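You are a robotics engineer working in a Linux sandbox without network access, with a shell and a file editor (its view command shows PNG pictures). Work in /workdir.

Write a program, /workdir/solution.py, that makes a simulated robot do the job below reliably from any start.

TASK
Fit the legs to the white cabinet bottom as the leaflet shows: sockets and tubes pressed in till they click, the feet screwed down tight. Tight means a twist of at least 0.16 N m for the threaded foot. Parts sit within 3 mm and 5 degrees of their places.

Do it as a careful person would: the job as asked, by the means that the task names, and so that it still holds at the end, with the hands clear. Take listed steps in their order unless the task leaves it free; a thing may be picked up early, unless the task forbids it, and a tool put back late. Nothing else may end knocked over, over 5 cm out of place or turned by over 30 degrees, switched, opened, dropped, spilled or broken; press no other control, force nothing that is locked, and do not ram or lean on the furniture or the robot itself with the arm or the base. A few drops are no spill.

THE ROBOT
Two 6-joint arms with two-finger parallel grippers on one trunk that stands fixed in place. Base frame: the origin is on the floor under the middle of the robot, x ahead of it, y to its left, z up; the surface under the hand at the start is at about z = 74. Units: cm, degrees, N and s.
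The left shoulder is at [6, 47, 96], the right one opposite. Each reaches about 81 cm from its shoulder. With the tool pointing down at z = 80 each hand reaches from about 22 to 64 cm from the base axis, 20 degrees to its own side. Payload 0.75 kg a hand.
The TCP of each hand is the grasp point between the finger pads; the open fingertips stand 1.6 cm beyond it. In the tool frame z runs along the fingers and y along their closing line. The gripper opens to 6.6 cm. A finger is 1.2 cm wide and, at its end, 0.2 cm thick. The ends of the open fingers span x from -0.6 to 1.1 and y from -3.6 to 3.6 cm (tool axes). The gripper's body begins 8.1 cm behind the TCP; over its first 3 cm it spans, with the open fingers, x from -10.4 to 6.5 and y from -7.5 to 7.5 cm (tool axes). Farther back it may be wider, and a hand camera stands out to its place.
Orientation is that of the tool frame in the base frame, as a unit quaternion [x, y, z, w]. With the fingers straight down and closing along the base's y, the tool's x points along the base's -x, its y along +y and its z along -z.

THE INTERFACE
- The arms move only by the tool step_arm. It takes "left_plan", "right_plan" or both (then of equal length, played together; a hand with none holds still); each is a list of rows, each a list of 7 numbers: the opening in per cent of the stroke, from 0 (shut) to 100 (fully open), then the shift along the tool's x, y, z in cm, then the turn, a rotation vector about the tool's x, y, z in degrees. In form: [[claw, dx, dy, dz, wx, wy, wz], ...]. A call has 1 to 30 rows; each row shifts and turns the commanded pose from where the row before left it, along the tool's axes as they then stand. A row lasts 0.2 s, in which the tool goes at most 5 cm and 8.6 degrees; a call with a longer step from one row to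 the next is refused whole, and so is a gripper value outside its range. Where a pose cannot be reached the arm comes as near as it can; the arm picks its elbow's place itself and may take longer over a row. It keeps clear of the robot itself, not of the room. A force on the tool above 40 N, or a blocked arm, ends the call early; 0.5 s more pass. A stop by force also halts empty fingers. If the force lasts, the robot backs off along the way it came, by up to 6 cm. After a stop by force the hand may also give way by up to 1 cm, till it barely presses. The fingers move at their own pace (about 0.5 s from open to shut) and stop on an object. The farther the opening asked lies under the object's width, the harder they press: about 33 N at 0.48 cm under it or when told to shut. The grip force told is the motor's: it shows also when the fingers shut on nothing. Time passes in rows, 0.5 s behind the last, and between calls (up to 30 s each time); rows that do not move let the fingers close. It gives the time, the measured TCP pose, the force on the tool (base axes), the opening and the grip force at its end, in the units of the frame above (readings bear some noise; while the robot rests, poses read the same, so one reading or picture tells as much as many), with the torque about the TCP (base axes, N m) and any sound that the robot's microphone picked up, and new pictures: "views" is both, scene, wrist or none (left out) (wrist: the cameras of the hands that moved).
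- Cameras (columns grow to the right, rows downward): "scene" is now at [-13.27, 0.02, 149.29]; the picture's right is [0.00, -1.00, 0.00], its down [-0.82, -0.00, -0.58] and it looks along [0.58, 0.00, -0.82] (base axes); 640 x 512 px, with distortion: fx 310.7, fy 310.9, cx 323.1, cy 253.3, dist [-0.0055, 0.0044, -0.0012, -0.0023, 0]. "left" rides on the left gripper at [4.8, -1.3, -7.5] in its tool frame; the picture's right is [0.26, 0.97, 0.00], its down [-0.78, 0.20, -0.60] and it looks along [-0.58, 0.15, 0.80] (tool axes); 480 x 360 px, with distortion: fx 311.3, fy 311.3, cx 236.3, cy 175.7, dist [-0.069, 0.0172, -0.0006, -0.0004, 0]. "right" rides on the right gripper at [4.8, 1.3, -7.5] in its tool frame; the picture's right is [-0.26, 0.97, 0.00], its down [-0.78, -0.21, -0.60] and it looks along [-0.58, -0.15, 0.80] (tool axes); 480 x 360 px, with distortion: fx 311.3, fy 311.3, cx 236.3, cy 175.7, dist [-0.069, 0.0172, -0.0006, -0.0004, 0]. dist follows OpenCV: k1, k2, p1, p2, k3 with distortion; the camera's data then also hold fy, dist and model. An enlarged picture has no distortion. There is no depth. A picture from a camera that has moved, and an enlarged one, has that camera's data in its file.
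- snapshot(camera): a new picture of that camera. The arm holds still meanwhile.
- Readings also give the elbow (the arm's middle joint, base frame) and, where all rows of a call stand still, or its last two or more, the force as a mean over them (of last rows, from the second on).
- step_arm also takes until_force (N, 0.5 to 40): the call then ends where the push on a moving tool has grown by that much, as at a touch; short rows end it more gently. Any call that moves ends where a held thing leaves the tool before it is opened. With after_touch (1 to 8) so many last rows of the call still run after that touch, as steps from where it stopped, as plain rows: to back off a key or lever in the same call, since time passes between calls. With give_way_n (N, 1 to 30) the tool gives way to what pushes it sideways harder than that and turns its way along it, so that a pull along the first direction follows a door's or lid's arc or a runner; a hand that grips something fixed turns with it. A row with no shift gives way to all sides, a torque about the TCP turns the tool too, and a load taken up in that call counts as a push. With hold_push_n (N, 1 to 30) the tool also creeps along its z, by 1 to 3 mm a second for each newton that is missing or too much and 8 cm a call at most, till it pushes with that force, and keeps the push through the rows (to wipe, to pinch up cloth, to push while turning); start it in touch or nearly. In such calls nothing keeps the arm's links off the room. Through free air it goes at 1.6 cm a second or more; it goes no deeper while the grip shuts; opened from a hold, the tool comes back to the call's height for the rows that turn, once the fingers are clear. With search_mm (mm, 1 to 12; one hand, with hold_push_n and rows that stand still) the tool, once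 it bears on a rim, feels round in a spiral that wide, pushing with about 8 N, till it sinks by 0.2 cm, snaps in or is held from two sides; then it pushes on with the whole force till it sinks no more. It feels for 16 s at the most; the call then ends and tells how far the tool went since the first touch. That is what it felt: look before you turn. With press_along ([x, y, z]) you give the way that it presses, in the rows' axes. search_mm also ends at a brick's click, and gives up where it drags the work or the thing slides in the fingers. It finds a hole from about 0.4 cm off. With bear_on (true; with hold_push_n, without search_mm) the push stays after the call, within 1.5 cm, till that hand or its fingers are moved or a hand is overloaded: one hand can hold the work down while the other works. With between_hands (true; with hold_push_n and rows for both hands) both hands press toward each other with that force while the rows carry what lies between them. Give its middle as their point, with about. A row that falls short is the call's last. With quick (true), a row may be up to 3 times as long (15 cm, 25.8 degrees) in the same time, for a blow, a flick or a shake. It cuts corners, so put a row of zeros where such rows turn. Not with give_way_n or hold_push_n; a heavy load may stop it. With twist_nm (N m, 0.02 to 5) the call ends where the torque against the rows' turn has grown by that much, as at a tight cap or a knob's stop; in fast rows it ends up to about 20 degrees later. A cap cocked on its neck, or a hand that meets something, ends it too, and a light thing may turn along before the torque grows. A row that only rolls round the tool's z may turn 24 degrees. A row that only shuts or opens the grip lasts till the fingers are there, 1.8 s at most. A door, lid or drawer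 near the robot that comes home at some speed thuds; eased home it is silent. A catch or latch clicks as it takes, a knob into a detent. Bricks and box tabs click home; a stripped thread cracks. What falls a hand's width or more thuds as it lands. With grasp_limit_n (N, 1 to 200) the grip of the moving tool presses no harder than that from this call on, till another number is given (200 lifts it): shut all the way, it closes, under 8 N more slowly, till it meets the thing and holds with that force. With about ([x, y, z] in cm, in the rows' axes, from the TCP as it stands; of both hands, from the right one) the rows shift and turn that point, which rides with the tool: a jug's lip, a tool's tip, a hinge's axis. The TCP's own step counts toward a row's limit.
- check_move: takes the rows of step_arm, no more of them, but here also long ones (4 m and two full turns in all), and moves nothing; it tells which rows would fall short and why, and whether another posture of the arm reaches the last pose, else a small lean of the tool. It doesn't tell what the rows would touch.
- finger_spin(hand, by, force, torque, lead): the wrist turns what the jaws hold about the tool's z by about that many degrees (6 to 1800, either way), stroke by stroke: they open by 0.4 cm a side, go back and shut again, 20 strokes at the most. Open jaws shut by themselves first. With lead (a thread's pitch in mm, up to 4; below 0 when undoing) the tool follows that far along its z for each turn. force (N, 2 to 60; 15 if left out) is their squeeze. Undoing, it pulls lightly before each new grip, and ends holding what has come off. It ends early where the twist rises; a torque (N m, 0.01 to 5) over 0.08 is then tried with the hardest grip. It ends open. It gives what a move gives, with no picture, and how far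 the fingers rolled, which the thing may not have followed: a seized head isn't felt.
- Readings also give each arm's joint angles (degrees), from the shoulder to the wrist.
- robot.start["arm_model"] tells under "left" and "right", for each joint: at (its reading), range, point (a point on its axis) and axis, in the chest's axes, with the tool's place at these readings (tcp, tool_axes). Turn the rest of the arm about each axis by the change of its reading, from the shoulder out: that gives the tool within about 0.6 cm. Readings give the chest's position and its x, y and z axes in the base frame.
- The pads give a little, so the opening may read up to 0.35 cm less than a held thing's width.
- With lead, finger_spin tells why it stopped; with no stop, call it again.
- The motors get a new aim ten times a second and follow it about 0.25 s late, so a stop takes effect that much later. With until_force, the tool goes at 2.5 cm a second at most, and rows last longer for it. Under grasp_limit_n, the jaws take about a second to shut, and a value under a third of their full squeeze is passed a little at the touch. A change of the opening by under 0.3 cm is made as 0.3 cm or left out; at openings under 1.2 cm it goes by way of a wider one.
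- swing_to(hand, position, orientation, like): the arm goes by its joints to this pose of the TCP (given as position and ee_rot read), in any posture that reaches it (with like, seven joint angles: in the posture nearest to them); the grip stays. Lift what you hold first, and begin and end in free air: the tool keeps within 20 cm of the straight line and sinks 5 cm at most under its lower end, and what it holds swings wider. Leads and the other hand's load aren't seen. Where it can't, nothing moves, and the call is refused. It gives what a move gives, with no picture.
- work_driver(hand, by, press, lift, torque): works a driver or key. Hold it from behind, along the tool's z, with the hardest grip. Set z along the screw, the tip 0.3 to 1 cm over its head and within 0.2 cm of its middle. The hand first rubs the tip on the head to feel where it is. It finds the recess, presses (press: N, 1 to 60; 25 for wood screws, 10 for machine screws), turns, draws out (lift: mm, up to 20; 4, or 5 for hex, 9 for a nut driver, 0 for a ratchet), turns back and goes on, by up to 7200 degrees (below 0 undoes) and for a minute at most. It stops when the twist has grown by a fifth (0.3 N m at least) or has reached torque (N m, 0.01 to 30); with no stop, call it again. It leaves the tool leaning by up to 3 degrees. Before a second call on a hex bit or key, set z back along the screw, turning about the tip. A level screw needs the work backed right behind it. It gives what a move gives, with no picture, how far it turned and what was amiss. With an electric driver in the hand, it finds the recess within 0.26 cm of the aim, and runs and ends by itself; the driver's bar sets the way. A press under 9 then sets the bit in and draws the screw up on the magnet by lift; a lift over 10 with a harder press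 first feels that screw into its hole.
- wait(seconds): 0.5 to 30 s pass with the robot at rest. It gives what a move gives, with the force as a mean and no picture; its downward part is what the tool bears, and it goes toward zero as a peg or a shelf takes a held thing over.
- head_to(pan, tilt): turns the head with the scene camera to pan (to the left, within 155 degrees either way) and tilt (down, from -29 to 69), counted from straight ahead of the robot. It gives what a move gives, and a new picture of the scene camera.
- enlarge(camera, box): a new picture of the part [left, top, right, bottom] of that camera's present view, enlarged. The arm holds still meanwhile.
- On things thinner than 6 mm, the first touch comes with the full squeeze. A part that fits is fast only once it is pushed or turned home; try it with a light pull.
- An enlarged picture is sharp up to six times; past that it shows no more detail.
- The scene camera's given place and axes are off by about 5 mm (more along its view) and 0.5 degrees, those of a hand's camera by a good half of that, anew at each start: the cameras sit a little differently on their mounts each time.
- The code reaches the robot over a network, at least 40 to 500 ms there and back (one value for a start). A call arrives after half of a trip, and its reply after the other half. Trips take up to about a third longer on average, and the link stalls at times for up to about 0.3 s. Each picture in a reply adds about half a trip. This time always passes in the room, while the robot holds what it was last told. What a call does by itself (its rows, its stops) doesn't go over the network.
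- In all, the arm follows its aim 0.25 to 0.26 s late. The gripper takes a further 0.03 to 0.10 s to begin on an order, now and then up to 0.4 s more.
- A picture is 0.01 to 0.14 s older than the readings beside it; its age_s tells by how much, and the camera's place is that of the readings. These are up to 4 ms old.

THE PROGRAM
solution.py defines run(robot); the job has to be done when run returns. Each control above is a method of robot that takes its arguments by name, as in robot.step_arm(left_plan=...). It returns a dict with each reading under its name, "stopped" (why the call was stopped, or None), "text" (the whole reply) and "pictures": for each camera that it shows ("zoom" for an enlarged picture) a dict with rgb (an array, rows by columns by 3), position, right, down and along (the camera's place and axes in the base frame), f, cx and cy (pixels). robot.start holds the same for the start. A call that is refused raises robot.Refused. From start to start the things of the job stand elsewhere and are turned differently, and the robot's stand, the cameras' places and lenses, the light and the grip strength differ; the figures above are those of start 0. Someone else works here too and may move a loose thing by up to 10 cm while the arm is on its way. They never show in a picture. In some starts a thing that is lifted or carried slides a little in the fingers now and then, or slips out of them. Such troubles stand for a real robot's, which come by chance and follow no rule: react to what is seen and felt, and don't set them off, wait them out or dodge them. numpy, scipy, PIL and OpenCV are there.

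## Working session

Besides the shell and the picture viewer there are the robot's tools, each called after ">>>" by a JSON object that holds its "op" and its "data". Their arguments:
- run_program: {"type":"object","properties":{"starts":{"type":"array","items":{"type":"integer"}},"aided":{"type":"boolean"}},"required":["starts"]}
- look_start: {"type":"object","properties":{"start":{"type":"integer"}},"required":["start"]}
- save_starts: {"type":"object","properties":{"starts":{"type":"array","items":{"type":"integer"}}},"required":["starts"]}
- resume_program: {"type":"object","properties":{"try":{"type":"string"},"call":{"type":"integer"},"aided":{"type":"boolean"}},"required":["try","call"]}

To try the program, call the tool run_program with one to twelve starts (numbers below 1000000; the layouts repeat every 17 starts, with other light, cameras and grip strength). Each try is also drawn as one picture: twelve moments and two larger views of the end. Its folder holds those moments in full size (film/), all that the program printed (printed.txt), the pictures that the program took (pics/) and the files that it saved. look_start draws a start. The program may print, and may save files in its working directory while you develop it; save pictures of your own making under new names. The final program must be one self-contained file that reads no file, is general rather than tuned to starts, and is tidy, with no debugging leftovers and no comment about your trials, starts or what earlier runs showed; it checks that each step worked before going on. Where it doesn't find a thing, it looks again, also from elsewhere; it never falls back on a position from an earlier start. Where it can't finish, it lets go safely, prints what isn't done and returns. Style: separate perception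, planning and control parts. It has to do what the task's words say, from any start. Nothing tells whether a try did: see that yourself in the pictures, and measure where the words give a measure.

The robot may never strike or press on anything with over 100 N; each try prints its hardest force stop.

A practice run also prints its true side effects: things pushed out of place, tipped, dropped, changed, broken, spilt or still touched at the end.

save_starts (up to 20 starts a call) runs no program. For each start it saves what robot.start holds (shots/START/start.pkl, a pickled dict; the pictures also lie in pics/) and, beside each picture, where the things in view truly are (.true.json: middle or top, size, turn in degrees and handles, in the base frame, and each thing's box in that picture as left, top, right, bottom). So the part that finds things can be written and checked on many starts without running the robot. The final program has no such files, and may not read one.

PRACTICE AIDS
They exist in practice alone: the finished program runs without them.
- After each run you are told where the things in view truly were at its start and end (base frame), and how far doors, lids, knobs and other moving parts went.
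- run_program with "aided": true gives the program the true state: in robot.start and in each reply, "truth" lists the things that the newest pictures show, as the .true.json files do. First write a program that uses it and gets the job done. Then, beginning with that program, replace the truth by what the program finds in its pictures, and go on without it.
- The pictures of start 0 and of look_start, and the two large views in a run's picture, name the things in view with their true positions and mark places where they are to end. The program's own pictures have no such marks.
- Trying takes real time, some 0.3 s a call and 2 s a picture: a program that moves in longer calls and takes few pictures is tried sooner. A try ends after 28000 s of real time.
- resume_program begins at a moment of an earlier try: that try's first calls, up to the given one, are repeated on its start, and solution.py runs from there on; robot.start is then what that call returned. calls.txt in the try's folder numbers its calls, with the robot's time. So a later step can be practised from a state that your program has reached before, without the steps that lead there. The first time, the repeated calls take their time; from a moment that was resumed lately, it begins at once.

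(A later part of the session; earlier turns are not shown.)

```bash
cd /workdir && cat src/40_plan.py
```

```text
# ======================================================================================
# Planning
# ======================================================================================

AZIMUTHS = np.arange(0, 360, 15)
PITCHES = np.array([0] + [sign * pitch for pitch in (10, 20, 30, 45, 60, 75, 90, 105, 120, 135) for sign in (-1, 1)])
BACK_OFF = 5.5          # from a grasp, along the fingers
LIFT = 3.5
CAGE = 3.3              # the opening with which the fingertips roll a lying tube
STAGE_COST = 7.0
ROLL_COST = 3.0


def pinch(height, azimuth, pitch):
    """The tool's pose, in a part's frame, when it holds the part at this height on its axis."""
    return shift(0, 0, height) @ turn("z", azimuth) @ turn("y", 180 - np.asarray(pitch)) @ shift(-PINCH)


def backed(tool, distance=BACK_OFF):
    return tool @ shift(0, 0, -distance)


def lean(tool):
    return angle(tool[..., :3, 2], -UP)


def aligned(T, thing):
    """The pose T, turned about its axis as the part is now, so far as the part's shape allows."""
    M = inverse(T) @ thing.pose
    about = np.degrees(np.arctan2(M[1, 0] - M[0, 1], M[0, 0] + M[1, 1]))
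    return T @ turn("z", about if thing.kind.round else 180 * round(about / 180))


def openings(kind):
    return min(kind.width + 1.8, STROKE), kind.width + 0.8


def excess(x, limit, scale):
    return (np.maximum(x - limit, 0) / scale) ** 2


def crowding(gap):
    return np.where(gap > -0.35, excess(-gap, -0.55, 0.24), np.inf)


def strain(arm, tools):
    """How ill each of these tool poses suits the arm; infinite where it is out of reach."""
    q = arm.cal.joints(tools)
    bend = q[..., 2] - arm.kin.crook
    inside = np.all((q > arm.kin.low + 5) & (q < arm.kin.high - (5, 1.5, 5, 8, 4, 5)), -1)
    cost = excess(-bend, -38, 15) + excess(-q[..., 4], -38, 13) + excess(np.abs(q[..., 3]), 20, 55)
    return np.where(inside & (bend > 14) & (q[..., 4] > 14), cost + excess(np.abs(q[..., 5]), 150, 20), np.inf)


@cache
def grasps(kind):
    """The ways to pinch a kind of part, by height, pitch and azimuth, and how poor each is."""
    tools = np.array([pinch(height, AZIMUTHS, PITCHES[:, None]) for height in kind.holds])
    others = [Thing(Shape(kind.shape.solids[1:]), np.eye(4))]
    gap = np.minimum(room(tools, hand_balls(kind.width), others, -np.inf) + 0.3,
                     room(tools, BODY, [part(kind, np.eye(4))], -np.inf))
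    shallow = 1.2 * np.arange(len(kind.holds))[:, None, None]
    return tools, np.where(gap > 0.3, crowding(gap), np.inf) + shallow + (PITCHES[:, None] / 55) ** 2


@dataclass(eq=False)
class Target:
    """A pose in which to leave a part, the turns about its axis that do as well, and the cost of what remains."""
    pose: np.ndarray
    turns: np.ndarray
    site: tuple = None
    remainder: float = 0.0


@dataclass
class Pick:
    """A grasp of a part, which may first have to be rolled aside."""
    cost: float
    arm: object
    thing: Thing
    roll: np.ndarray
    grasp: np.ndarray
    opening: float

    @property
    def tool(self):
        return shift(self.roll) @ self.thing.pose @ self.grasp


@dataclass
class Place:
    cost: float
    target: Target
    pose: np.ndarray
    opening: float


@dataclass
class Route:
    """The first pick of a part, where it may be left, and for each arm and grasp the cost of going on."""
    pick: Pick
    targets: list
    onward: dict


class Planner:
    """Chooses hands, grasps, places and ways."""

    def __init__(self, world, arms):
        self.world, self.arms = world, arms
        self.failed = []        # tool poses at which a grasp did not work

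    # ---- grasping and placing

    def handling(self, tools, kind, things, lift=LIFT, wanted=True):
        """For each arm, the cost of having the hand at each of these poses round a part; and the best opening."""
        costs = {arm: np.full(tools.shape[:-2], np.inf) for arm in self.arms}
        some = wanted & (lean(tools) < 85)
        for arm, cost in costs.items():
            T = tools[some]
            cost[some] = strain(arm, T) + 0.2 * (strain(arm, backed(T)) + strain(arm, shift(0, 0, lift) @ T))
        some = np.isfinite(np.min(list(costs.values()), axis=0))
        crowd, opening = np.full((2,) + some.shape, np.inf), np.array(openings(kind))
        for k in (0, 1):
            way = np.array([backed(tools[some], d) for d in (0, 2, BACK_OFF)])
            crowd[k][some] = crowding(room(way, hand_balls(opening[k]), things, within=0.6).min(0)) + 1.5 * k
            some &= crowd[0] > 1.5
        grazing = angle(tools[..., :3, :3] @ (-0.55, 0, 0.83), -UP)
        common = crowd.min(0) + (lean(tools) / 45) ** 2 + excess(grazing, 45, 22)
        return {arm: cost + common for arm, cost in costs.items()}, opening[crowd.argmin(0)]

    def leaving(self, tools, kind, target, things, wanted=True):
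        """The same, for leaving a part at a target."""
        if target.site is None:
            return self.handling(tools, kind, things, LIFT, wanted)
        costs, opening = self.handling(tools, kind, things, LIFT + kind.entry, wanted & (lean(tools) < kind.slant))
        return {arm: cost + 8 * (lean(tools) / kind.slant) ** 2 for arm, cost in costs.items()}, opening

    def eased(self, thing, things):
        """How far to roll a lying tube from what flanks it, so that the fingers get round it."""
        if thing.kind is not TUBE or abs(thing.tilt - 90) > 10:
            return np.zeros(3)
        steps = np.arange(-2, 2.1, 0.25)
        rolls = steps[:, None] * unit(np.cross(thing.pose[:3, 2], UP))
        axis = apply(thing.pose, np.linspace(0.3, 7.7, 8)[:, None] * UP) + rolls[:, None]
        gaps = np.min([t.distance(axis) for t in things] + [self.world.table.inside(axis) - 2], axis=(0, 2))
        return rolls[np.argmax(gaps.clip(max=3.2) - 0.1 * np.abs(steps))]

    def best_pick(self, parts, onward, near=None):
        """The cheapest grasp of one of these parts; with `near`, one that is little turned from that tool pose."""
        picks = []
        for thing in parts:
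            grips, own = grasps(thing.kind)
            things = self.world.things(thing)
            eased = self.eased(thing, things)
            for roll in [0 * eased] + [eased] * bool(eased.any()):
                tools = shift(roll) @ thing.pose @ grips
                wanted = np.isfinite(own + np.min(list(onward.values()), axis=0))
                costs, opening = self.handling(tools, thing.kind, things, wanted=wanted)
                extra = own + ROLL_COST * roll.any() + (0 if near is None else turning(near, tools) / 25)
                for tool in self.failed:
                    extra = extra + 8 * np.exp(-(length(tools[..., :3, 3] - tool[:3, 3]) / 3) ** 2
                                               - (turning(tool, tools) / 25) ** 2)
                for arm in onward:
                    cost = costs[arm] + extra + onward[arm]
                    k = np.unravel_index(np.argmin(cost), cost.shape)
                    picks.append(Pick(cost[k], arm, thing, roll, grips[k], opening[k]))
        return min(picks, key=lambda pick: pick.cost)

    def straddle(self, arm, tube):
        """The tool's pose with its fingertips on the shoulders of a lying tube."""
        tools = shift(tube.middle) @ turn("z", heading(tube.pose[:3, 2]) + np.array([[0], [180]]))
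        tools = (tools @ turn("y", np.arange(130, 231, 10)) @ shift(-PINCH)).reshape(-1, 4, 4)
        tools[:, 2, 3] += tube.middle[2] + 0.85 - apply(tools, hand_balls(CAGE)[:, :3])[..., 2].min(1)
        gaps = room(shift(0, 0, 0.4) @ tools, hand_balls(CAGE), self.world.things(tube))
        cost = strain(arm, tools) + crowding(gaps) + (lean(tools) / 30) ** 2 + turning(arm.tool, tools) / 90
        return tools[np.argmin(cost)] if np.isfinite(cost.min()) else None

    def spots(self, parts, count):
        """Free level places, on the table or the panel, on which to set one of these parts down."""
        world = self.world
        grid = np.array([(x, y, TABLE) for x in np.arange(24, 62, 2.0) for y in np.arange(-44, 45, 2.0)])
        grid[world.panel.covers(grid, -4), 2] += PANEL_THICKNESS
        others = [t for t in world.things(*parts[:len(parts) == 1]) if t is not world.panel]
        gap = np.min([t.distance(grid + UP) for t in others] + [world.table.inside(grid) - 2]
                     + [length(grid - apply(world.panel.pose, (*site, 0))) - 2.5 for site in SITES]
                     + [np.where(grid[:, 2] > TABLE, 9, world.panel.distance(grid + UP))], axis=0)
        reach = np.array([length((grid - arm.kin.shoulder)[:, :2]) for arm in self.arms])
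        cost = np.where(gap > 4.5, excess(reach.max(0), 50, 8) + excess(-gap, -8, 2.5), np.inf)
        found = []
        while len(found) < count and np.isfinite(cost.min()):
            found.append(grid[np.argmin(cost)])
            cost = cost + 30 * np.exp(-(length(grid - found[-1]) / 8) ** 2)
            cost[np.all(grid == found[-1], 1)] = np.inf
        return found

    def stages(self, kind, parts, lying):
        """Targets at which to set a part down for a new grasp."""
        attitudes = [turn("z", yaw) @ turn("x", kind.lying) for yaw in range(0, 360, 30)] if lying else [np.eye(4)]
        turns = AZIMUTHS if kind.round or not lying else np.array([0, 180])
        found = []
        for spot in self.spots(parts, 4 if lying else 8):
            for attitude in attitudes:
                T = kind.at(spot, attitude).pose
                found.append(Target(shift(0, 0, spot[2] - part(kind, T).corners[:, 2].min()) @ T, turns))
        return found

    def site_target(self, kind, site):
        return Target(self.world.seat(site, kind), AZIMUTHS if kind.round else np.array([0, 180]), site)

    def route(self, parts, site=None):
        """How to begin to bring one of these parts to this site, or else out of the way."""
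        kind, things = parts[0].kind, self.world.things(*parts)
        grips, own = grasps(kind)
        onward, targets = {arm: np.full(own.shape, np.inf) for arm in self.arms}, []
        for stops in range(3):
            fresh = self.stages(kind, parts, lying=stops == 2) if stops else [self.site_target(kind, site)][:bool(site)]
            before = dict(onward)
            for target in fresh:
                costs = self.leaving(target.pose @ grips, kind, target, things, np.isfinite(own))[0]
                if stops and site:
                    target.remainder = STAGE_COST + min((costs[arm] + own + before[arm]).min() for arm in self.arms)
                for arm, cost in costs.items():
                    turned = np.min([np.roll(cost, -int(a) // 15, -1) for a in target.turns], axis=0)
                    onward[arm] = np.minimum(onward[arm], turned + target.remainder)
            targets += [target for target in fresh if np.isfinite(target.remainder)]
            pick = self.best_pick(parts, onward)
            if pick.cost < (stops + 1) * (STAGE_COST + 3):
                break
        return Route(pick, targets, onward)

    def best_place(self, arm, kind, held, targets):
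        """Where the arm is to leave the part that lies so in its hand."""
        places = [Place(np.inf, None, None, STROKE)]
        for target in targets:
            poses = target.pose @ turn("z", target.turns)
            tools = poses @ inverse(held)
            costs, opening = self.leaving(tools, kind, target, self.world.things())
            cost = costs[arm] + target.remainder + np.nan_to_num(np.abs(arm.cal.joints(tools) - arm.q)[:, 5]) / 400
            k = np.argmin(cost)
            places.append(Place(cost[k], target, poses[k], opening[k]))
        return min(places, key=lambda place: place.cost)

    def top_hold(self, kind, site):
        """The most upright grasp of the part that stands at this site."""
        thing, (grips, own) = part(kind, self.world.seat(site, kind)), grasps(kind)
        others = [t for t in self.world.things() if not np.allclose(t.pose, thing.pose) or t.kind is not kind]
        costs, opening = self.leaving(thing.pose @ grips, kind, self.site_target(kind, site), others)
        arm = min(self.arms, key=lambda arm: (costs[arm] + own).min())
        k = np.unravel_index(np.argmin(costs[arm] + own), own.shape)
        return Pick(costs[arm][k] + own[k], arm, thing, np.zeros(3), grips[k], opening[k])

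    def strokes(self, foot):
        """The arm and the longest clockwise sweep of tool poses, in the foot's frame, for screwing it down."""
        azimuths, best = np.arange(720, 0, -5), (-np.inf, None, None)
        things = self.world.things()
        for arm, pitch in itertools.product(self.arms, (0, -8, 8, -16, 16, -25, 25, -35, 35)):
            tools = pinch(FOOT.holds[0], azimuths, pitch)
            poses = foot @ tools
            cost = strain(arm, poses) + 0.1 * strain(arm, shift(0, 0, 2) @ poses)
            cost += crowding(room(poses, hand_balls(STROKE), things))
            good = np.isfinite(cost) & (np.abs(np.diff(arm.cal.joints(poses), axis=0, prepend=np.nan)).max(1) < 25)
            for first, last in np.flatnonzero(np.diff(np.r_[0, good, 0])).reshape(-1, 2):
                merit = min(5 * (last - first), 300) / 25 - abs(pitch) / 4 - np.median(cost[first:last])
                if last - first > 8 and merit > best[0]:
                    spare = max(last - first - 61, 0) // 2
                    best = (merit, arm, tools[first + spare:last - spare])
        return best[1:]

    # ---- ways through the air

    @staticmethod
    def raised(arm, q, height):
        """Postures that take the tool up to this height, drawing it in where the arm is too short."""
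        T = arm.cal.tool(q)
        path = [q]
        for rise in np.arange(1.5, height - T[2, 3] + 1.5, 1.5):
            wrist = T[:3, 3] - arm.kin.hand * T[:3, 2] + rise * UP - arm.kin.shoulder
            span = max(length(wrist - rise * UP), 57.0)
            inward = max(length(wrist[:2]) - np.sqrt(span ** 2 - wrist[2] ** 2), 0)
            step = arm.cal.joints(shift(*(-inward * unit(wrist[:2])), rise) @ T)
            if not (np.abs(step - path[-1]).max() < 25 and 10 < step[4] < arm.kin.high[4] - 2):
                step = path[-1] - (0, 1.8, 0, 0, 0, 0)
            path.append(step)
        return path

    def way(self, arm, goal, balls):
        """The lowest way to this posture on which the hand and its load keep clear: up, across and down."""
        things, best = self.world.things(), (-np.inf, None)
        for height in (0, 84, 87, 90, 93, 96, 100, 105, 110):
            up, down = self.raised(arm, arm.q, height), self.raised(arm, goal, height)[::-1]
            across = np.linspace(up[-1], down[0], int(np.abs(up[-1] - down[0]).max() / 2) + 2)
            tools = arm.cal.tool(np.vstack([up, across, down]))
            gaps = room(tools, balls, things)
            travel = np.r_[0, np.cumsum(length(np.diff(apply(tools, balls[::9, :3]), axis=0)).max(1))]
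            wanted = np.minimum(gaps[0] + 0.2 * travel, gaps[-1] + 0.2 * (travel[-1] - travel)).clip(max=2.6)
            margin = (gaps - wanted).min()
            if margin > best[0]:
                best = (margin, [leg[1:] for leg in (up, across, down) if len(leg) > 1])
            if margin > -0.3:
                break
        return best[1]

    def beside(self, arm, tool):
        """The tool pose drawn back from where the camera looks, so that the load does not hide what is under it."""
        balls = np.vstack([hand_balls(arm.gap), np.c_[arm.load.corners, np.zeros(len(arm.load.corners))]])
        away = unit((tool @ arm.cal.mount() - tool @ arm.load.pose)[:3, 3] * (1, 1, 0))
        for distance in (3.0, 2.0, 1.0):
            shifted = shift(-distance * away) @ tool
            if strain(arm, shifted) < strain(arm, tool) + 4 and room(shifted, balls, self.world.things()) > 1.2:
                return shifted
        return tool

    def aside(self, arm):
        """A posture over the table in which the arm does not hide the panel from the scene camera."""
        spot = np.array([38.0, np.sign(arm.kin.shoulder[1]) * 38, 97.0])
        return np.r_[arm.cal.joints(shift(spot) @ turn("y", 180))[:5], arm.q[5]]

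    def viewpoints(self, arm, count):
        """Postures, as unlike as may be, in which the hand's camera looks at the panel or the nearer board."""
        world = self.world
        slabs = [world.panel] + sorted(world.boards, key=lambda b: length(b.middle - arm.kin.shoulder))[:1]
        found = []
        for slab_, yaw, (about_x, about_y) in itertools.product(
                slabs, range(0, 360, 30), ((0, 0), (0, 18), (0, 36), (0, -8), (22, 12), (-22, 12))):
            tool = shift(0, 0, 95) @ turn("z", yaw) @ turn("y", 180 + about_y) @ turn("x", about_x)
            eye, ray = (tool @ arm.cal.mount())[:3, [3, 2]].T
            tool = shift(slab_.middle - eye + ray * (eye[2] - slab_.middle[2]) / ray[2]) @ tool
            if strain(arm, tool) < 2.5 and room(tool, hand_balls(STROKE), world.things(), within=7) > 6:
                found.append((slab_ is not world.panel, lean(tool), arm.cal.joints(tool)))
        postures = np.array([q for *_, q in sorted(found, key=lambda entry: entry[:2])])
        chosen = [postures[0]]
        while len(chosen) < count:
            apart = length((postures[:, None] - chosen) / (20, 25, 35, 20, 25, 90)).min(1)
            chosen.append(postures[np.argmax(apart)])
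        return chosen[:1] + sorted(chosen[1:], key=lambda q: q[5] * np.sign(-chosen[0][5]))

    # ---- the panel's place

    def reach(self, panel, site):
        point = apply(panel, (*site, 0))
        return np.array([length((point - arm.kin.shoulder)[..., :2]) for arm in self.arms])

    def can_slide(self, arm, tool, d):
        """Whether the hand, which holds the panel with this tool pose, can slide it by x, y and a turn."""
        world = self.world
        rim = np.array([a + t * np.subtract(b, a) for a, b in outline(14, 12, -0.6) for t in np.arange(0, 1, 0.04)])
        way = np.array([world.panel.moved(t * level(d)).pose for t in np.linspace(0, 1, 12)])
        tools = way @ inverse(world.panel.pose) @ tool
        others = world.boards + world.leaflet + [p for p in world.parts if not world.panel.covers(p.middle)]
        for thing in others:
            gaps = room(way, np.c_[rim, np.zeros(len(rim))], [thing], -np.inf)
            if gaps.min() < min(gaps[0], 1.0) - 0.25 or gaps[-1] < min(gaps[0], 2.5 if thing.kind else 1.0) - 0.25:
                return False
        return np.isfinite(strain(arm, tools)).all() and room(tools[1:], hand_balls(STROKE), others).min() > 0.5

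    def working_place(self, arm, tool):
        """Where to draw the panel so that all its sites are in easy reach."""
        world, options = self.world, []
        for d in itertools.product(np.arange(0, -17, -1.0), np.arange(-9, 10, 1.5), (0, -8, 8)):
            end = world.panel.moved(level(d)).pose
            reaches = np.array([self.reach(end, site) for site in SITES])
            sites = apply(end, [(*site, 0) for site in SITES])
            if world.table.inside(sites).min() > 3 and sites[:, 0].min() > 25:
                options.append((excess(reaches.min(1), 51, 3).sum() + 0.3 * excess(reaches.max(1), 55, 6).sum()
                                + 0.04 * length(np.array(d[:2])) + 0.06 * abs(d[2]), d))
        d = next((d for _, d in sorted(options) if self.can_slide(arm, tool, d)), np.zeros(3))
        return world.panel.moved(level(d)).pose

    def home_place(self, arm, tool):
        """The nearest to its first place that the panel can be pushed."""
        back = offset(self.world.panel.pose, self.world.home)[[0, 1, 5]]
        misses = itertools.product(np.arange(-3, 1.1, 0.5), np.arange(-3, 3.1, 0.5), (0, -5, 5, -10, 10))
        misses = sorted(misses, key=lambda m: np.hypot(m[0] + 1, m[1]) + 0.15 * abs(m[2]))
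        d = next((back + m for m in misses if self.can_slide(arm, tool, back + m)), np.zeros(3))
        return self.world.panel.moved(level(d)).pose
```

```bash
cd /workdir && cat src/50_arm.py src/60_moves.py
```

```text
# ======================================================================================
# Control: one arm
# ======================================================================================

STIFFNESS = np.array([43, 265, 227, 10, 37, 10.4])      # of the joints, N m a radian


class Setback(Exception):
    """A step did not work, and the table has to be looked at again."""


def lag(q, way):
    """How far the motors' aim stands from joints that have come to rest moving that way (-1 to 1)."""
    a = np.radians(q)
    upper, fore = np.sin(a[1] + 0.196), np.sin(a[1] + a[2])
    hand = fore * np.cos(a[4]) + np.cos(a[1] + a[2]) * np.sin(a[4]) * np.cos(a[3])
    rising = np.array([0.16, -0.43 * upper, 0.11, 0.23, 0.23 - 0.22 * hand, 0.28])
    falling = np.array([-0.17, -0.27 - 1.54 * upper - 1.33 * fore - 0.29 * hand, -0.82, -0.18,
                        -0.25 - 0.13 * hand, -0.21])
    return (rising + falling) / 2 + way * (rising - falling) / 2


class Arm:
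    """One arm. `q` is what its joints read, `aim` is what its motors have been told, and `load` is the part
    that it holds, in the tool's frame."""

    def __init__(self, robot, name):
        self.robot, self.name = robot, name
        start = robot.start
        self.kin = Kinematics(start["arm_model"][name], np.array(start["chest position"]))
        self.opening, self.load, self.clicked = STROKE, None, False
        self.note(start)
        self.cal = Calibration(self.kin, inverse(self.told) @ Picture.of(start["pictures"][name]).camera)
        self.aim = self.q + lag(self.q, 0)

    def note(self, reply):
        def read(key):
            return np.array(reply[f"{self.name}_{key}"], float)

        self.told = pose(Rotation.from_quat(read("ee_rot")).as_matrix(), read("position"))
        self.force, self.torque, self.gap = read("force"), read("wrist_torque"), float(read("finger_gap"))
        coarse = read("joint angles")[[0, 1, 3, 4, 5, 6]]
        slopes = self.kin.jacobian(coarse) * np.r_[[np.pi / 180] * 3, [1] * 3][:, None]
        weights = 1 / np.r_[[0.01] * 3, [0.04] * 3]
        self.q = coarse + np.linalg.lstsq(np.vstack([slopes * weights[:, None], np.eye(6) / 0.03]),
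                                          np.r_[offset(self.kin.tool(coarse), self.told) * weights, np.zeros(6)],
                                          rcond=None)[0]
        self.clicked |= any(word in str(reply.get("heard")) for word in ("snap", "click"))
        if reply.get("heard") or reply.get("stopped"): say("   !", reply.get("heard"), reply.get("stopped"))  #DEV
        return reply

    @property
    def tool(self):
        return self.cal.tool(self.q)

    @property
    def carried(self):
        return part(self.load.kind, self.tool @ self.load.pose)

    def grips(self, kind):
        return abs(self.gap - kind.width) < 0.6

    def send(self, aims, opening=None, **options):
        """Plays these aims, one a row; tells why the call was stopped, if it was."""
        self.opening = self.opening if opening is None else opening
        claw = float(np.clip(100 * self.opening / STROKE, 0, 100))
        aims = self.divided(aims)
        for k in range(0, len(aims), 30):
            poses = self.kin.tool(np.vstack([self.aim, aims[k:k + 30]]))
            rows = [[claw, *step[:3, 3].tolist(), *rotvec_of(step).tolist()] for step in inverse(poses[:-1]) @ poses[1:]]
            self.reply = self.note(self.robot.step_arm(**{f"{self.name}_plan": rows}, **options))
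            self.aim = self.q.copy() if self.reply["stopped"] else aims[k:k + 30][-1]
            if self.reply["stopped"]:
                break
        return self.reply["stopped"]

    def divided(self, aims):
        """The aims with more of them wherever a step is too long for one row."""
        aims = np.vstack([self.aim, aims])
        poses = self.kin.tool(aims)
        steps = inverse(poses[:-1]) @ poses[1:]
        parts = (np.maximum(length(steps[:, :3, 3]) / 4.5, length(rotvec_of(steps)) / 8.0)).astype(int) + 1
        return np.vstack([np.linspace(a, b, n + 1)[1:] for a, b, n in zip(aims, aims[1:], parts)])

    def look(self):
        self.send([self.aim], views="wrist")
        picture = Picture.of(self.reply["pictures"][self.name])
        picture.camera = self.cal.camera(self.q)
        return picture

    def anchor(self):
        """In free air: gives the motors their aim outright, where a stop has left it uncertain."""
        self.aim = self.q + lag(self.q, 0)
        T = self.kin.tool(self.aim)
        self.note(self.robot.swing_to(hand=self.name, position=T[:3, 3].tolist(),
                                      orientation=Rotation.from_matrix(T[:3, :3]).as_quat().tolist(),
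                                      like=np.insert(self.aim, 2, 0).tolist()))

    def follow(self, path, opening=None, pace=1.0, **options):
        """Goes through these joint postures, leading each joint by what its friction needs."""
        path = np.vstack([self.q, path])
        poses = self.kin.tool(path)
        steps = inverse(poses[:-1]) @ poses[1:]
        cost = np.max([length(steps[:, :3, 3]) / 2.5, length(rotvec_of(steps)) / 6.0,
                       np.abs(np.diff(path, axis=0)).max(1) / 10.0], axis=0) / pace
        along = np.r_[0, np.cumsum(cost + 1e-6)]
        marks = np.linspace(0, along[-1], int(along[-1]) + 2)
        path = np.array([np.interp(marks, along, joint) for joint in path.T]).T
        middle = lag(self.q, 0)
        way = ((self.aim - self.q - middle) / (lag(self.q, 1) - middle)).clip(-1, 1)
        aims = []
        for before, q in zip(path, path[1:]):
            way = (way + (q - before) / 0.15).clip(-1, 1)
            aims.append(q + lag(q, way))
        return self.send(aims, opening, **options)

    def line(self, T, **options):
        """Moves the tool straight to this pose, or as far toward it as the arm goes."""
        d = offset(self.tool, T)
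        n = int(max(length(d[:3]) / 0.5, length(d[3:]) / 4)) + 1
        path = [self.q]
        for k in range(1, n + 1):
            q = self.cal.joints(nudge(self.tool, d * k / n))
            if not (np.abs(q - path[-1]).max() < 20 and np.all((q > self.kin.low) & (q < self.kin.high))):
                break
            path.append(q)
        return self.follow(path[1:] or path, **options)

    def grip(self, opening, **options):
        return self.send([self.aim] * 3, opening, **options)

    def lead(self, point, push, twist=0.0):
        """How far beyond the joints the aim must lie for the tool to push down at this point and twist clockwise."""
        slopes = self.kin.jacobian(self.q + self.cal.x[:6], apply(inverse(self.cal.foot()), point))
        return -np.degrees((slopes[2] * push / 100 + slopes[5] * twist) / STIFFNESS)

    def slack(self, motion):
        """The aim at which the arm, where it stands, is just about to begin this motion of the tool."""
        way = (self.cal.joints(nudge(self.tool, np.array(motion, float))) - self.q) / 0.15
        return self.q + lag(self.q, np.nan_to_num(way).clip(-1, 1))
# ======================================================================================
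# Control: the steps of the work
# ======================================================================================

PARKED = np.array([-25.0, -16.0, 110.0, 0.0, 86.0, 0.0])
DOWN = (0, 0, -0.5, 0, 0, 0)
THREAD = 0.4            # cm a turn
TIGHT = 0.3             # N m


def up(T, height):
    return shift(0, 0, height) @ T


class Fitter:
    """Picks parts up, puts them down, and makes them fast."""

    def __init__(self, eyes, planner):
        self.eyes, self.planner, self.world = eyes, planner, planner.world

    # ---- getting about

    def check(self, arm, stopped):
        if arm.load and not arm.grips(arm.load.kind):
            kind, arm.load = arm.load.kind, None
            raise Setback(f"the {kind.name} slipped out of the {arm.name} hand")
        if stopped:
            raise Setback(f"the {arm.name} arm was stopped: {stopped}")

    def travel(self, arm, goal, opening=None):
        """Goes through free air to this posture."""
        if not np.isfinite(goal).all():
            raise Setback(f"a pose is out of the {arm.name} arm's reach")
        balls = hand_balls(STROKE)
        if arm.load:
            corners = arm.load.corners[::2]
            balls = np.vstack([hand_balls(arm.load.kind.width), np.c_[corners, np.zeros(len(corners))]])
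        for k, leg in enumerate(self.planner.way(arm, goal, balls)):
            self.check(arm, arm.follow(leg, opening if k else None, pace=1.0 if arm.load else 1.2))
        if opening not in (None, arm.opening):
            arm.grip(opening)

    def move(self, arm, tool, pace=0.5):
        self.check(arm, arm.line(tool, pace=pace))

    def park(self, arm):
        if np.abs(arm.q - PARKED).max() > 4:
            self.travel(arm, PARKED)
            arm.anchor()

    def let_go(self, arm, opening):
        """Opens the hand, a little at first so that the part comes to rest, and draws it back."""
        arm.load = None
        arm.grip(min(arm.gap + 0.6, STROKE), grasp_limit_n=200)
        arm.grip(max(opening, arm.opening))
        arm.line(backed(arm.tool), pace=0.5)

    # ---- picking up

    def roll(self, pick):
        """Rolls a lying tube aside between the fingertips."""
        arm, tool = pick.arm, self.planner.straddle(pick.arm, pick.thing)
        if tool is None:
            self.planner.failed.append(pick.tool)
            raise Setback("the tube cannot be reached")
        self.travel(arm, arm.cal.joints(up(tool, 3)), CAGE)
        self.move(arm, up(tool, 1))
        self.move(arm, tool, 0.2)
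        say("   straddle", offset(tool, arm.tool))  #DEV
        self.move(arm, shift(pick.roll + 0.3 * unit(pick.roll)) @ tool, 0.1)
        say("   rolled", offset(tool, arm.tool), "wanted", pick.roll)  #DEV
        self.move(arm, up(arm.tool, 3))
        rolled = pick.thing.moved(np.r_[pick.roll, 0, 0, 0])
        self.world.parts[self.world.parts.index(pick.thing)] = rolled
        return rolled

    def close_on(self, pick):
        """From just over a part: comes down round it and shuts the hand."""
        arm = pick.arm
        self.check(arm, arm.line(backed(pick.tool, 3.5), opening=pick.opening, pace=0.6))
        self.move(arm, pick.tool, 0.3)
        short = (inverse(arm.tool) @ pick.tool)[2, 3]
        say("   at grasp", offset(pick.tool, arm.tool), "F", arm.force)  #DEV
        if short < 0.6:
            arm.grip(0)
        if short > 0.6 or not arm.grips(pick.thing.kind):
            self.planner.failed.append(pick.tool)
            arm.grip(pick.opening)
            arm.line(backed(arm.tool), pace=0.5)
            raise Setback(f"the {arm.name} hand did not get hold of the {pick.thing.kind.name}")

    def pick_up(self, route):
        pick, arm = route.pick, route.pick.arm
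        onward, rolls = {arm: route.onward[arm]}, 0
        for _ in range(5):
            self.travel(arm, arm.cal.joints(backed(pick.tool)), pick.opening)
            seen = self.eyes.part(arm, pick.thing)
            if seen is None:
                raise Setback(f"the {pick.thing.kind.name} is not where it was seen")
            before, pick = pick, self.planner.best_pick([seen], onward, near=pick.tool)
            say(f"   pick cost {pick.cost:.1f} lean {lean(pick.tool):.0f} roll {pick.roll} opening {pick.opening:.1f}")  #DEV
            if not np.isfinite(pick.cost):
                break
            if pick.roll.any() and rolls < 2:
                pick, rolls = replace(pick, thing=self.roll(pick), roll=np.zeros(3)), rolls + 1
            elif length(offset(before.tool, pick.tool)[:3]) < 2.5 and turning(before.tool, pick.tool) < 22:
                pick = replace(pick, roll=np.zeros(3))
                self.close_on(pick)
                arm.load = part(seen.kind, inverse(pick.grasp))
                self.world.parts.remove(seen)
                self.move(arm, up(arm.tool, LIFT))
                self.eyes.load(arm, arm.look())
                return arm
        self.planner.failed.append(route.pick.tool)
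        raise Setback(f"no grasp was found for the {pick.thing.kind.name}")

    # ---- putting down

    def put_down(self, arm, place):
        """Sets the part down for a new grasp."""
        kind = arm.load.kind
        self.travel(arm, arm.cal.joints(up(place.pose @ inverse(arm.load.pose), LIFT)))
        self.eyes.load(arm, arm.look())
        tool = aligned(place.pose, arm.carried) @ inverse(arm.load.pose)
        self.move(arm, up(tool, 1.2))
        self.move(arm, up(tool, -0.25), 0.2)
        say("   put", offset(tool, arm.tool), "F", arm.force)  #DEV
        self.world.parts.append(part(kind, place.pose))
        self.let_go(arm, place.opening)

    # ---- putting in

    def sight_site(self, arm, target):
        """Brings the part near its site, so that the camera sees both; tells how it can be put in there."""
        kind, site = arm.load.kind, target.site
        for _ in range(3):
            place = self.planner.best_place(arm, kind, arm.load.pose, [self.planner.site_target(kind, site)])
            if not np.isfinite(place.cost):
                break
            tool = up(place.pose @ inverse(arm.load.pose), kind.entry + 2.5)
            self.travel(arm, arm.cal.joints(self.planner.beside(arm, tool)))
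            picture = arm.look()
            if self.eyes.load(arm, picture) and self.eyes.panel(arm, picture, site):
                return self.planner.best_place(arm, kind, arm.load.pose, [self.planner.site_target(kind, site)])
            self.travel(arm, self.planner.aside(arm))
            self.eyes.survey(parts=False)
        raise Setback(f"the {kind.name}'s place was not found")

    def insert(self, arm, place):
        """Feels the part into its place, where it then lies loose."""
        kind, site = arm.load.kind, place.target.site
        bias = np.zeros(3)

        def goal():
            return aligned(self.world.seat(site, kind), arm.carried) @ inverse(arm.load.pose)

        def miss():
            return arm.carried.pose[:3, 3] - self.world.seat(site, kind)[:3, 3]

        self.travel(arm, arm.cal.joints(up(place.pose @ inverse(arm.load.pose), kind.entry + 1.5)))
        for attempt in range(8):
            self.move(arm, shift(bias) @ up(goal(), kind.entry + 0.5), 0.3)
            bias -= 0.7 * miss() * (1, 1, 0)
            picture = arm.look()
            self.eyes.load(arm, picture)
            self.eyes.panel(arm, picture, site, search=False)
            say("   hover", miss(), offset(goal(), arm.tool)[3:], "bias", bias)  #DEV
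            self.move(arm, shift(bias) @ up(goal(), kind.entry + 0.25), 0.15)
            say("   near", miss())  #DEV
            self.move(arm, shift(bias) @ up(goal(), kind.entry - 0.7), 0.12)
            say("   probe", miss(), "F", arm.force)  #DEV
            if miss()[2] < kind.entry - 0.28:
                self.move(arm, up(arm.tool, kind.play - miss()[2] - 0.1), 0.2)
                say("   in", miss(), "F", arm.force)  #DEV
                return
            bias -= 0.5 * miss() * (1, 1, 0)
            self.move(arm, up(arm.tool, 1.3), 0.3)
        raise Setback(f"the {kind.name} did not go in")

    def press(self, arm, site):
        """Presses the held part straight down, harder and harder, till it clicks."""
        point, rest = apply(self.world.panel.pose, (*site, 0)), arm.slack(DOWN)
        for push in (6, 12, 17, 21, 25, 28, 31, 34, 37, 40, 44):
            stopped = arm.clicked or arm.send([rest + arm.lead(point, push)] * 2)
            say(f"   press {push}", arm.tool[:3, 3] - point, "F", arm.force)  #DEV
            if stopped or arm.clicked:
                break
        arm.send([arm.slack((0,) * 6) + arm.lead(point, 3)] * 2)
        return arm.clicked

    def take_hold(self, site, kind):
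        """Grips the part that stands at this site, from as straight above as may be."""
        pick = self.planner.top_hold(kind, site)
        if not np.isfinite(pick.cost):
            raise Setback(f"the {kind.name} cannot be reached")
        for arm in self.planner.arms:
            if arm is not pick.arm:
                self.park(arm)
        self.travel(pick.arm, pick.arm.cal.joints(backed(pick.tool)), pick.opening)
        if not self.eyes.panel(pick.arm, pick.arm.look(), site):
            raise Setback("the panel is not where it was seen")
        pick = replace(pick, thing=part(kind, self.world.seat(site, kind)))
        self.close_on(pick)
        return pick

    def slide_panel(self, arm, site, goal):
        """Slides the panel, which the hand holds by a leg, to this pose."""
        grip, aim = inverse(self.world.panel.pose) @ arm.tool, goal
        self.world.handled = site
        for _ in range(4):
            stopped = arm.line(aim @ grip, pace=0.35)
            miss = level(offset(arm.tool @ inverse(grip), goal)[[0, 1, 5]])
            say("   slide", offset(goal @ grip, arm.tool), "F", arm.force)  #DEV
            if stopped or length(miss[:2]) < 0.9:
                break
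            aim = nudge(aim, miss.clip(-2, 2))
        arm.send([arm.slack((0,) * 6)] * 2)
        self.world.panel = self.world.panel.moved(level(offset(self.world.panel.pose,
                                                               arm.tool @ inverse(grip))[[0, 1, 5]]))

    # ---- screwing

    def twist(self, arm):
        return float(arm.torque[2])

    def tighten(self, arm, axis):
        """Leans into the thread with a firm grip; True once the foot stands against that twist."""
        arm.send([arm.slack((0,) * 6)] * 3, 0, grasp_limit_n=200)
        for _ in range(6):
            before = arm.tool
            arm.send([arm.slack((0, 0, 0, 0, 0, -2)) + arm.lead(axis, 2, TIGHT + 0.15)] * 3)
            gone = -offset(before, arm.tool)[5]
            say(f"   tighten gone {gone:.2f} torque {arm.torque}")  #DEV
            if gone < 0.8 and self.twist(arm) > TIGHT:
                break
        held = gone < 0.8 and self.twist(arm) > TIGHT
        arm.send([arm.slack((0,) * 6)] * 2)
        return held

    def stroke(self, arm, tools):
        """Turns the foot through these tool poses with a grip that slips before anything is forced;
        tells how many degrees it went, and whether it met resistance."""
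        start, path = arm.tool, arm.cal.joints(tools)
        arm.send([arm.aim] * 6, 0, grasp_limit_n=9)
        if not arm.grips(FOOT):
            raise Setback("the foot is not in its tube")
        for k in range(0, len(path) - 1, 20):
            stopped = arm.follow(path[k + 1:k + 21], twist_nm=0.2)
            say(f"   turn {k} miss {offset(tools[min(k + 20, len(path) - 1)], arm.tool)} torque {arm.torque} F {arm.force}")  #DEV
            if stopped or self.twist(arm) > 0.2:
                return 5 * (k + np.argmin(turning(arm.tool, tools[k:k + 21]))), True
        return 5 * (len(path) - 1), False

    def screw(self, site):
        """Screws down the foot that lies in the tube at this site."""
        arm, sweep = self.planner.strokes(self.world.seat(site, FOOT))
        if arm is None:
            raise Setback("the foot cannot be reached")
        for other in self.planner.arms:
            if other is not arm:
                self.park(other)
        self.world.handled = site
        self.travel(arm, arm.cal.joints(backed(up(self.world.seat(site, FOOT), FOOT.play) @ sweep[0], 3)), STROKE)
        if not self.eyes.panel(arm, arm.look(), site):
            raise Setback("the panel is not where it was seen")
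        height = self.eyes.height(arm, site, FOOT, FOOT.play)
        if height is None:
            raise Setback("the foot is not in its tube")
        height, turned = float(np.clip(height, 0, FOOT.play)), 0
        while turned < 2000:
            feed = (height - THREAD * 5 * np.arange(len(sweep)) / 360).clip(min=0)
            tools = np.array([up(self.world.seat(site, FOOT), z) for z in feed]) @ sweep
            self.move(arm, tools[0], 0.3)
            gone, met = self.stroke(arm, tools)
            height, turned = feed[gone // 5], turned + max(gone, 40)
            say(f"   stroke {gone} total {turned}")  #DEV
            if met and self.tighten(arm, self.world.seat(site, FOOT)[:3, 3]):
                self.let_go(arm, STROKE)
                return arm
            arm.grip(STROKE)
            back = np.array([up(tool, height - z + 0.5) for tool, z in zip(tools, feed)])[gone // 5::-1]
            self.check(arm, arm.follow(arm.cal.joints(back), pace=1.3))
            self.eyes.panel(arm, arm.look(), site, search=False)
        self.let_go(arm, STROKE)
        raise Setback("the foot does not get tight")
```

```bash
cd /workdir && cat src/70_job.py dev.py devhead.py devlog.py build.py show.py
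```

```text
# ======================================================================================
# Control: the job
# ======================================================================================


class Job:
    ROUNDS = 24         # at most, for each kind of part

    def __init__(self, robot):
        self.robot = robot
        self.arms = [Arm(robot, name) for name in ("left", "right")]
        self.eyes = Eyes(robot)
        self.world = self.planner = self.fitter = None
        self.loose = None       # the site whose last part lies in its place but is not yet fast

    def prepare(self):
        for arm in self.arms:
            arm.follow([PARKED], pace=1.3)
            arm.anchor()
        self.world = world = self.eyes.first_look()
        if world is None:
            return False
        self.planner = Planner(world, self.arms)
        self.fitter = Fitter(self.eyes, self.planner)
        for arm in self.arms:
            for _ in range(3):
                before = world.slabs
                for q in self.planner.viewpoints(arm, 9):
                    self.fitter.travel(arm, q)
                    self.eyes.calibrate(arm)
                self.fitter.park(arm)
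                self.eyes.survey()
                say(arm.name, "cal", arm.cal.x)  #DEV
                if len(arm.cal.views) > 5 and all(length(a.middle - b.middle) < 0.3 for a, b in zip(before, world.slabs)):
                    break
                arm.cal.views.clear()
        return True

    def next_site(self, kind):
        """The far sites come first, so that no leg stands in the way; but the very first and last are near ones."""
        world, sites = self.world, self.world.open_sites(kind)
        if kind is SOCKET and len(sites) == len(SITES):
            return min(sites, key=lambda site: self.planner.route(world.loose(kind), site).pick.cost
                       + self.planner.reach(world.panel.pose, site).min() / 5)
        if kind is FOOT and len(sites) > 1:
            sites.remove(min(sites, key=lambda site: self.planner.reach(world.home, site).min()))
        return max(sites, key=lambda site: self.planner.reach(world.panel.pose, site).min())

    def bring(self, kind):
        """Takes one part one step nearer to its place."""
        world, fitter = self.world, self.fitter
        if not world.loose(kind):
            raise Setback(f"no loose {kind.name} is seen")
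        site = self.next_site(kind)
        in_the_way = [p for p in world.parts if length((p.middle - world.seat(site, kind)[:3, 3])[:2]) < 5.5]
        if in_the_way and in_the_way[0].kind is not kind:
            route = self.planner.route(in_the_way[:1])
        else:
            route = self.planner.route(in_the_way[:1] or world.loose(kind), site)
        pick = route.pick
        say(f"{kind.name} at {pick.thing.middle} tilt {pick.thing.tilt:.0f} to {site} by {pick.arm.name} cost {pick.cost:.1f}")  #DEV
        if not np.isfinite(pick.cost):
            raise Setback(f"no {kind.name} can be brought to its place")
        arm = fitter.pick_up(route)
        place = self.planner.best_place(arm, arm.load.kind, arm.load.pose, route.targets)
        if place.target and place.target.site:
            place = fitter.sight_site(arm, place.target)
        if not np.isfinite(place.cost):
            raise Setback(f"the {kind.name} cannot be put in as it is held")
        say(f"   place {place.target.site or place.pose[:3, 3]} cost {place.cost:.1f}")  #DEV
        if place.target.site is None:
            return fitter.put_down(arm, place)
        arm.clicked = False
        fitter.insert(arm, place)
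        world.legs[site].append(kind)
        self.loose, world.handled = site, site
        arm.load = None
        if kind is FOOT or (lean(arm.tool) > 25
                            and lean(self.planner.top_hold(kind, site).tool) < lean(arm.tool) - 10 and not arm.clicked):
            fitter.let_go(arm, place.opening)
            self.fasten()
        else:
            self.press_home(arm, place.opening)

    def press_home(self, arm, opening):
        site, world = self.loose, self.world
        kind = world.legs[site][-1]
        if self.fitter.press(arm, site):
            self.loose = None
            print(f"{kind.name} {len(SITES) - world.missing(kind)} clicked home")
            if kind is SOCKET and world.missing(kind) == len(SITES) - 1:
                self.fitter.slide_panel(arm, site, self.planner.working_place(arm, arm.tool))
        self.fitter.let_go(arm, opening)
        self.eyes.panel(arm, arm.look(), site), self.eyes.height(arm, site, kind, 0)  #DEV

    def fasten(self):
        site, kind = self.loose, self.world.legs[self.loose][-1]
        if kind is FOOT:
            arm = self.fitter.screw(site)
            self.eyes.height(arm, site, kind, 0)  #DEV
            self.loose = None
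            print(f"foot {len(SITES) - self.world.missing(kind)} is tight")
        else:
            pick = self.fitter.take_hold(site, kind)
            self.press_home(pick.arm, pick.opening)

    def put_panel_back(self):
        """Pushes the panel, by the tube that has no foot yet, to where it lay."""
        site = self.world.open_sites(FOOT)[0]
        pick = self.fitter.take_hold(site, TUBE)
        self.fitter.slide_panel(pick.arm, site, self.planner.home_place(pick.arm, pick.arm.tool))
        self.fitter.let_go(pick.arm, pick.opening)

    def clear_hands(self):
        """Sets down what the hands hold, and takes them away from the table."""
        for arm in self.arms:
            for _ in range(3):
                try:
                    if arm.load:
                        kind = arm.load.kind
                        stages = self.planner.stages(kind, [], False) + self.planner.stages(kind, [], True)
                        place = self.planner.best_place(arm, kind, arm.load.pose, stages)
                        if place.target:
                            self.fitter.put_down(arm, place)
                        else:
                            self.fitter.let_go(arm, STROKE)
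                    elif arm.opening == 0 and arm.gap > 1:
                        self.fitter.let_go(arm, arm.gap + 1.2)
                    self.fitter.park(arm)
                    break
                except Setback as why:
                    print(why)

    def do(self, kind):
        """Fits all the parts of one kind; False if that did not work."""
        world, pushes = self.world, 0
        for _ in range(self.ROUNDS):
            try:
                astray = length(world.panel.middle - world.home[:3, 3]) > 3
                if self.loose:
                    self.fasten()
                elif not world.missing(kind):
                    return True
                elif kind is FOOT and world.missing(kind) == 1 and astray and pushes < 3:
                    pushes += 1
                    self.put_panel_back()
                else:
                    self.bring(kind)
            except Setback as why:
                print(why)
                setback()  #DEV
            self.clear_hands()
            self.eyes.survey()
        return False

    def report(self):
        for kind in KINDS:
            left = self.world.missing(kind) + bool(self.loose and self.world.legs[self.loose][-1] is kind)
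            if left:
                print(f"not done: {left} of the {kind.name} parts")


def run(robot):
    job = Job(robot)
    if not job.prepare():
        print("not done: the cabinet bottom was not found")
    elif all(job.do(kind) for kind in KINDS):
        print("all four legs are fitted")
    else:
        job.report()
import glob,json,pickle,os,sys,time
for _f in sorted(glob.glob('/workdir/src/[0-9]*.py')): exec(compile(open(_f).read(),_f,'exec'))
from mont import mont
def say(*a): print(*a)
def trace(*a,**k): pass
np.set_printoptions(precision=2,suppress=True,linewidth=200)
def load(f):
    raw=json.load(open(f.replace('.png','.json'))); raw['rgb']=cv2.imread(f)[...,::-1]
    return Picture.of(raw)
def draw(pic,sights,x,scale=1,gamma=1.0):
    im=np.ascontiguousarray(cv2.resize((255*(pic.rgb/255)**gamma).astype(np.uint8),None,fx=scale,fy=scale,interpolation=cv2.INTER_CUBIC))
    for s in sights:
        _,px,_=s.samples(x); sup=s.support(x)
        for p,w in zip(px,sup):
            cv2.circle(im,tuple(np.round(((p+.5)*scale-.5)*16).astype(int)),int(10*scale**.5),(0,255,0) if w>.4 else (255,0,0),-1,cv2.LINE_AA,4)
    return im
def toolpose(r,h): return pose(Rotation.from_quat(r[h+'_ee_rot']).as_matrix(),r[h+'_position'])
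def q6(r,h): return np.array(r[h+'_joint angles'])[[0,1,3,4,5,6]]
def pics_of(run):
    """log entries with their picture files attached"""
    L=pickle.load(open(run+'/log.pkl','rb'))
    files={c:sorted(glob.glob(f'{run}/pics/*_{c}.png'),key=lambda f:int(os.path.basename(f).split('_')[0])) for c in ('left','right','scene','zoom')}
    for name,kw,r in L:
        for c,p in (r.get('pictures') or {}).items():
            p['file']=files[c].pop(0) if files[c] else None
    return L
def qfine(K,r,h,told=None,mount=None):
    q=q6(r,h).astype(float); T=toolpose(r,h); w=np.r_[[1/.006]*3,[1/.04]*3]
    if told is not None: T=pose((told@inverse(mount))[:3,:3],T[:3,3]); w[3:]=1/.01
    J=K.jacobian(q).copy(); J[:3]*=np.pi/180
    A=np.vstack([J*w[:,None],np.eye(6)/.03]); b=np.r_[offset(K.tool(q),T)*w,np.zeros(6)]
    return q+np.linalg.lstsq(A,b,rcond=None)[0]
def calibs():
    D=pickle.load(open('/workdir/cal1.pkl','rb')); out={}
    for run,(st,rows) in D.items():
        for h in ('left','right'):
            K=Kinematics(st['arm_model'][h],np.array([0,0,96.]))
            rr=[r for r in rows if r['h']==h and r['score']>.55]
            Ms=[inverse(toolpose(r['r'],h))@r['told'] for r in rr]
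            M=pose(Rotation.from_matrix([m[:3,:3] for m in Ms]).mean().as_matrix(),np.mean([m[:3,3] for m in Ms],0))
            C=Calibration(K,M); qs=[qfine(K,r['r'],h,r['told'],M) for r in rr]
            W=[np.linalg.cholesky(np.linalg.inv(np.linalg.inv(r['info'])+np.diag([.02]*3+[.04]*3)**2)).T for r in rr]
            res=lambda x:np.concatenate([w@offset(C.camera(q,x),r['true']) for w,q,r in zip(W,qs,rr)]+[x/C.DOUBT])
            C.x=least_squares(res,C.x,loss='soft_l1').x; out[int(run.split('start')[1]),h]=C
    return out
def all_truth(d):
    n=int(d.split('start')[1]); out={}
    for f in glob.glob(f'/workdir/shots/{n%17}/pics/*.true.json'):
        for t in json.load(open(f))['things']: out[t['name'],tuple(t['centre'])]=t
    for t in pickle.load(open(d+'/log.pkl','rb'))[0][2].get('truth',[]): out[t['name'],tuple(t['centre'])]=t
    return list(out.values())
def mosaic(d): return overhead([load(f) for f in sorted(glob.glob(d+'/pics/*zoom.png'))[:4]])
RUNS=[glob.glob(f'/workdir/runs/01[6789]_start{n}')[0] for n in range(17,51)]
def tiles_of(d): return [load(f) for f in sorted(glob.glob(d+'/pics/*zoom.png'))[:4]]
def first_look(d):
    tiles=tiles_of(d)
    for it in range(2):
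        O=Overview(tiles); P=O.panel(); B=O.boards(); e=camera_error(O.picture,[P]+B)
        for t in tiles: t.camera=nudge(t.camera,e)
    O=Overview(tiles); return O,O.panel(),O.boards(),tiles
class FakeRobot:
    def __init__(s,d):
        s.start=pickle.load(open(d+'/log.pkl','rb'))[0][2]
        for c,p in s.start['pictures'].items(): p['rgb']=np.zeros((8,8,3),np.uint8)
def offline(d):
    f=d+'/world.pkl'
    if not os.path.exists(f):
        O,P,B,tiles=first_look(d); tab=O.table([P]+B); lf=O.leaflet(P); parts=PartFinder(O,[P]+B,lf,tab).find()
        pickle.dump((tab.edges,[l.shape.corners for l in lf],P.pose,[b.pose for b in B],[(KINDS.index(p.kind),p.pose) for p in parts]),open(f,'wb'))
    e,lf,P,B,parts=pickle.load(open(f,'rb'))
    W=World(Table(e),[Thing(Shape([Block(l)]),np.eye(4)) for l in lf],Thing(PANEL,P),[Thing(BOARD,b) for b in B],P,[part(KINDS[k],T) for k,T in parts])
    r=FakeRobot(d); return W,[Arm(r,h) for h in ('left','right')]
KN={k.name:k for k in KINDS}
def thing_of(n,T):
    if isinstance(n,np.ndarray): return Thing(Shape([Block(n)]),T)
    if n in KN: return part(KN[n],T)
    return Thing(BOARD if n=='board' else PANEL,T)
class Run:
    def __init__(s,d):
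        d=str(d)
        if not d.startswith('runs'): a,b=d.split(':'); d=f'runs/{int(a):03d}_start{b}'
        s.d=d; s.L=pics_of(d); s.T=pickle.load(open(d+'/trace.pkl','rb'))
    def pic(s,t):
        p=load(list(s.L[t['n']][2]['pictures'].values())[0]['file']); p.camera=t['camera']; return p
    def get(s,n,label=None): return [t for t in s.T if t['n']==n and t['camera'] is not None and label in(None,t['label'])]
    def show(s,n,scale=1,gamma=.6,label=None):
        ts=s.get(n,label); p=s.pic(ts[0]); S=[]
        for t in ts:
            th=[thing_of(*a) for a in t['things']]
            S+=[sight_of(p,a,lambda x:x,[thing_of(*b) for b in t['screens']]+[b for b in th[1:] if b is not a],7) for a in th]
        return draw(p,S,np.zeros(6),scale,gamma)
    def truth(s,n): return s.L[n][2].get('truth',[])
import pickle, time, traceback
np.set_printoptions(precision=2, suppress=True, linewidth=200)
DEV = dict(robot=None, trace=[], setbacks=0, n=0)
def now():
    for _, _, r in DEV['robot'].log[::-1]:
        if 'time' in r: return r['time']
def say(*a):
    if DEV['robot']: DEV.setdefault('out', open('dev.txt', 'a')).write(f"{len(DEV['robot'].log)-1:4d} {now():6.0f} " + ' '.join(map(str, a)) + '\n'); DEV['out'].flush()
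_print = print
def print(*a): say('##', *a); _print(*a)
def setback():
    DEV['setbacks'] += 1
    if DEV['setbacks'] > MAX_SETBACKS: raise SystemExit('too many setbacks')
def trace(label, picture=None, things=(), screens=(), **data):
    if not DEV['robot']: return
    n = len(DEV['robot'].log) - 1
    DEV['trace'].append(dict(n=n, label=label, camera=picture and picture.camera, things=[(t.kind and t.kind.name, t.pose) for t in things],
                             screens=[(t.kind.name if t.kind else 'panel' if t.shape is PANEL else 'board' if t.shape is BOARD else t.shape.corners, t.pose) for t in screens], **data))
_run = run
def run(robot):
    DEV['robot'] = robot = Logged(robot); t0 = time.time()
    try: _run(robot)
    except SystemExit as e: print(e)
    except Exception: print(traceback.format_exc())
    finally:
        robot.save(); pickle.dump(DEV['trace'], open('trace.pkl', 'wb')); print('real', round(time.time() - t0), 'sim', now())
class Logged:
    def __init__(s, robot):
        s.r=robot; s.log=[('start',{},s.strip(robot.start))]; s.start=robot.start; s.Refused=robot.Refused
    def strip(s,r):
        d=dict(r)
        if 'pictures' in d: d['pictures']={c:{k:v for k,v in p.items() if k!='rgb'} for c,p in (d['pictures'] or {}).items()}
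        return d
    def __getattr__(s,name):
        def f(**kw):
            try: r=getattr(s.r,name)(**kw)
            except s.Refused as e:
                s.log.append((name,kw,{'refused':str(e)})); raise
            s.log.append((name,kw,s.strip(r))); return r
        return f
    def save(s):
        import pickle; pickle.dump(s.log,open('log.pkl','wb'))
"""python3 build.py            : the plain solution.py from src/
python3 build.py dev N [files] : with logging, giving up after N setbacks"""
import glob,sys
parts=[open(f).read() for f in sorted(glob.glob('/workdir/src/[0-9]*.py'))]
text='\n\n\n'.join(p.strip('\n') for p in parts)+'\n'
if len(sys.argv)>1:
    text+=f'\nMAX_SETBACKS={sys.argv[2]}\n'+open('/workdir/devlog.py').read()+'\n'+''.join(open(f).read()+'\n' for f in sys.argv[3:])+open('/workdir/devhead.py').read()
else:
    text=''.join(l for l in text.splitlines(True) if not l.rstrip().endswith('#DEV'))
open('/workdir/solution.py','w').write(text)
from dev import *
ims=[]
for a in sys.argv[3:]:
    if ':' in a: R=Run(a)
    else: ims.append(R.show(int(a),float(sys.argv[2])))
mont(ims,'v/a.png',int(sys.argv[1]))
```

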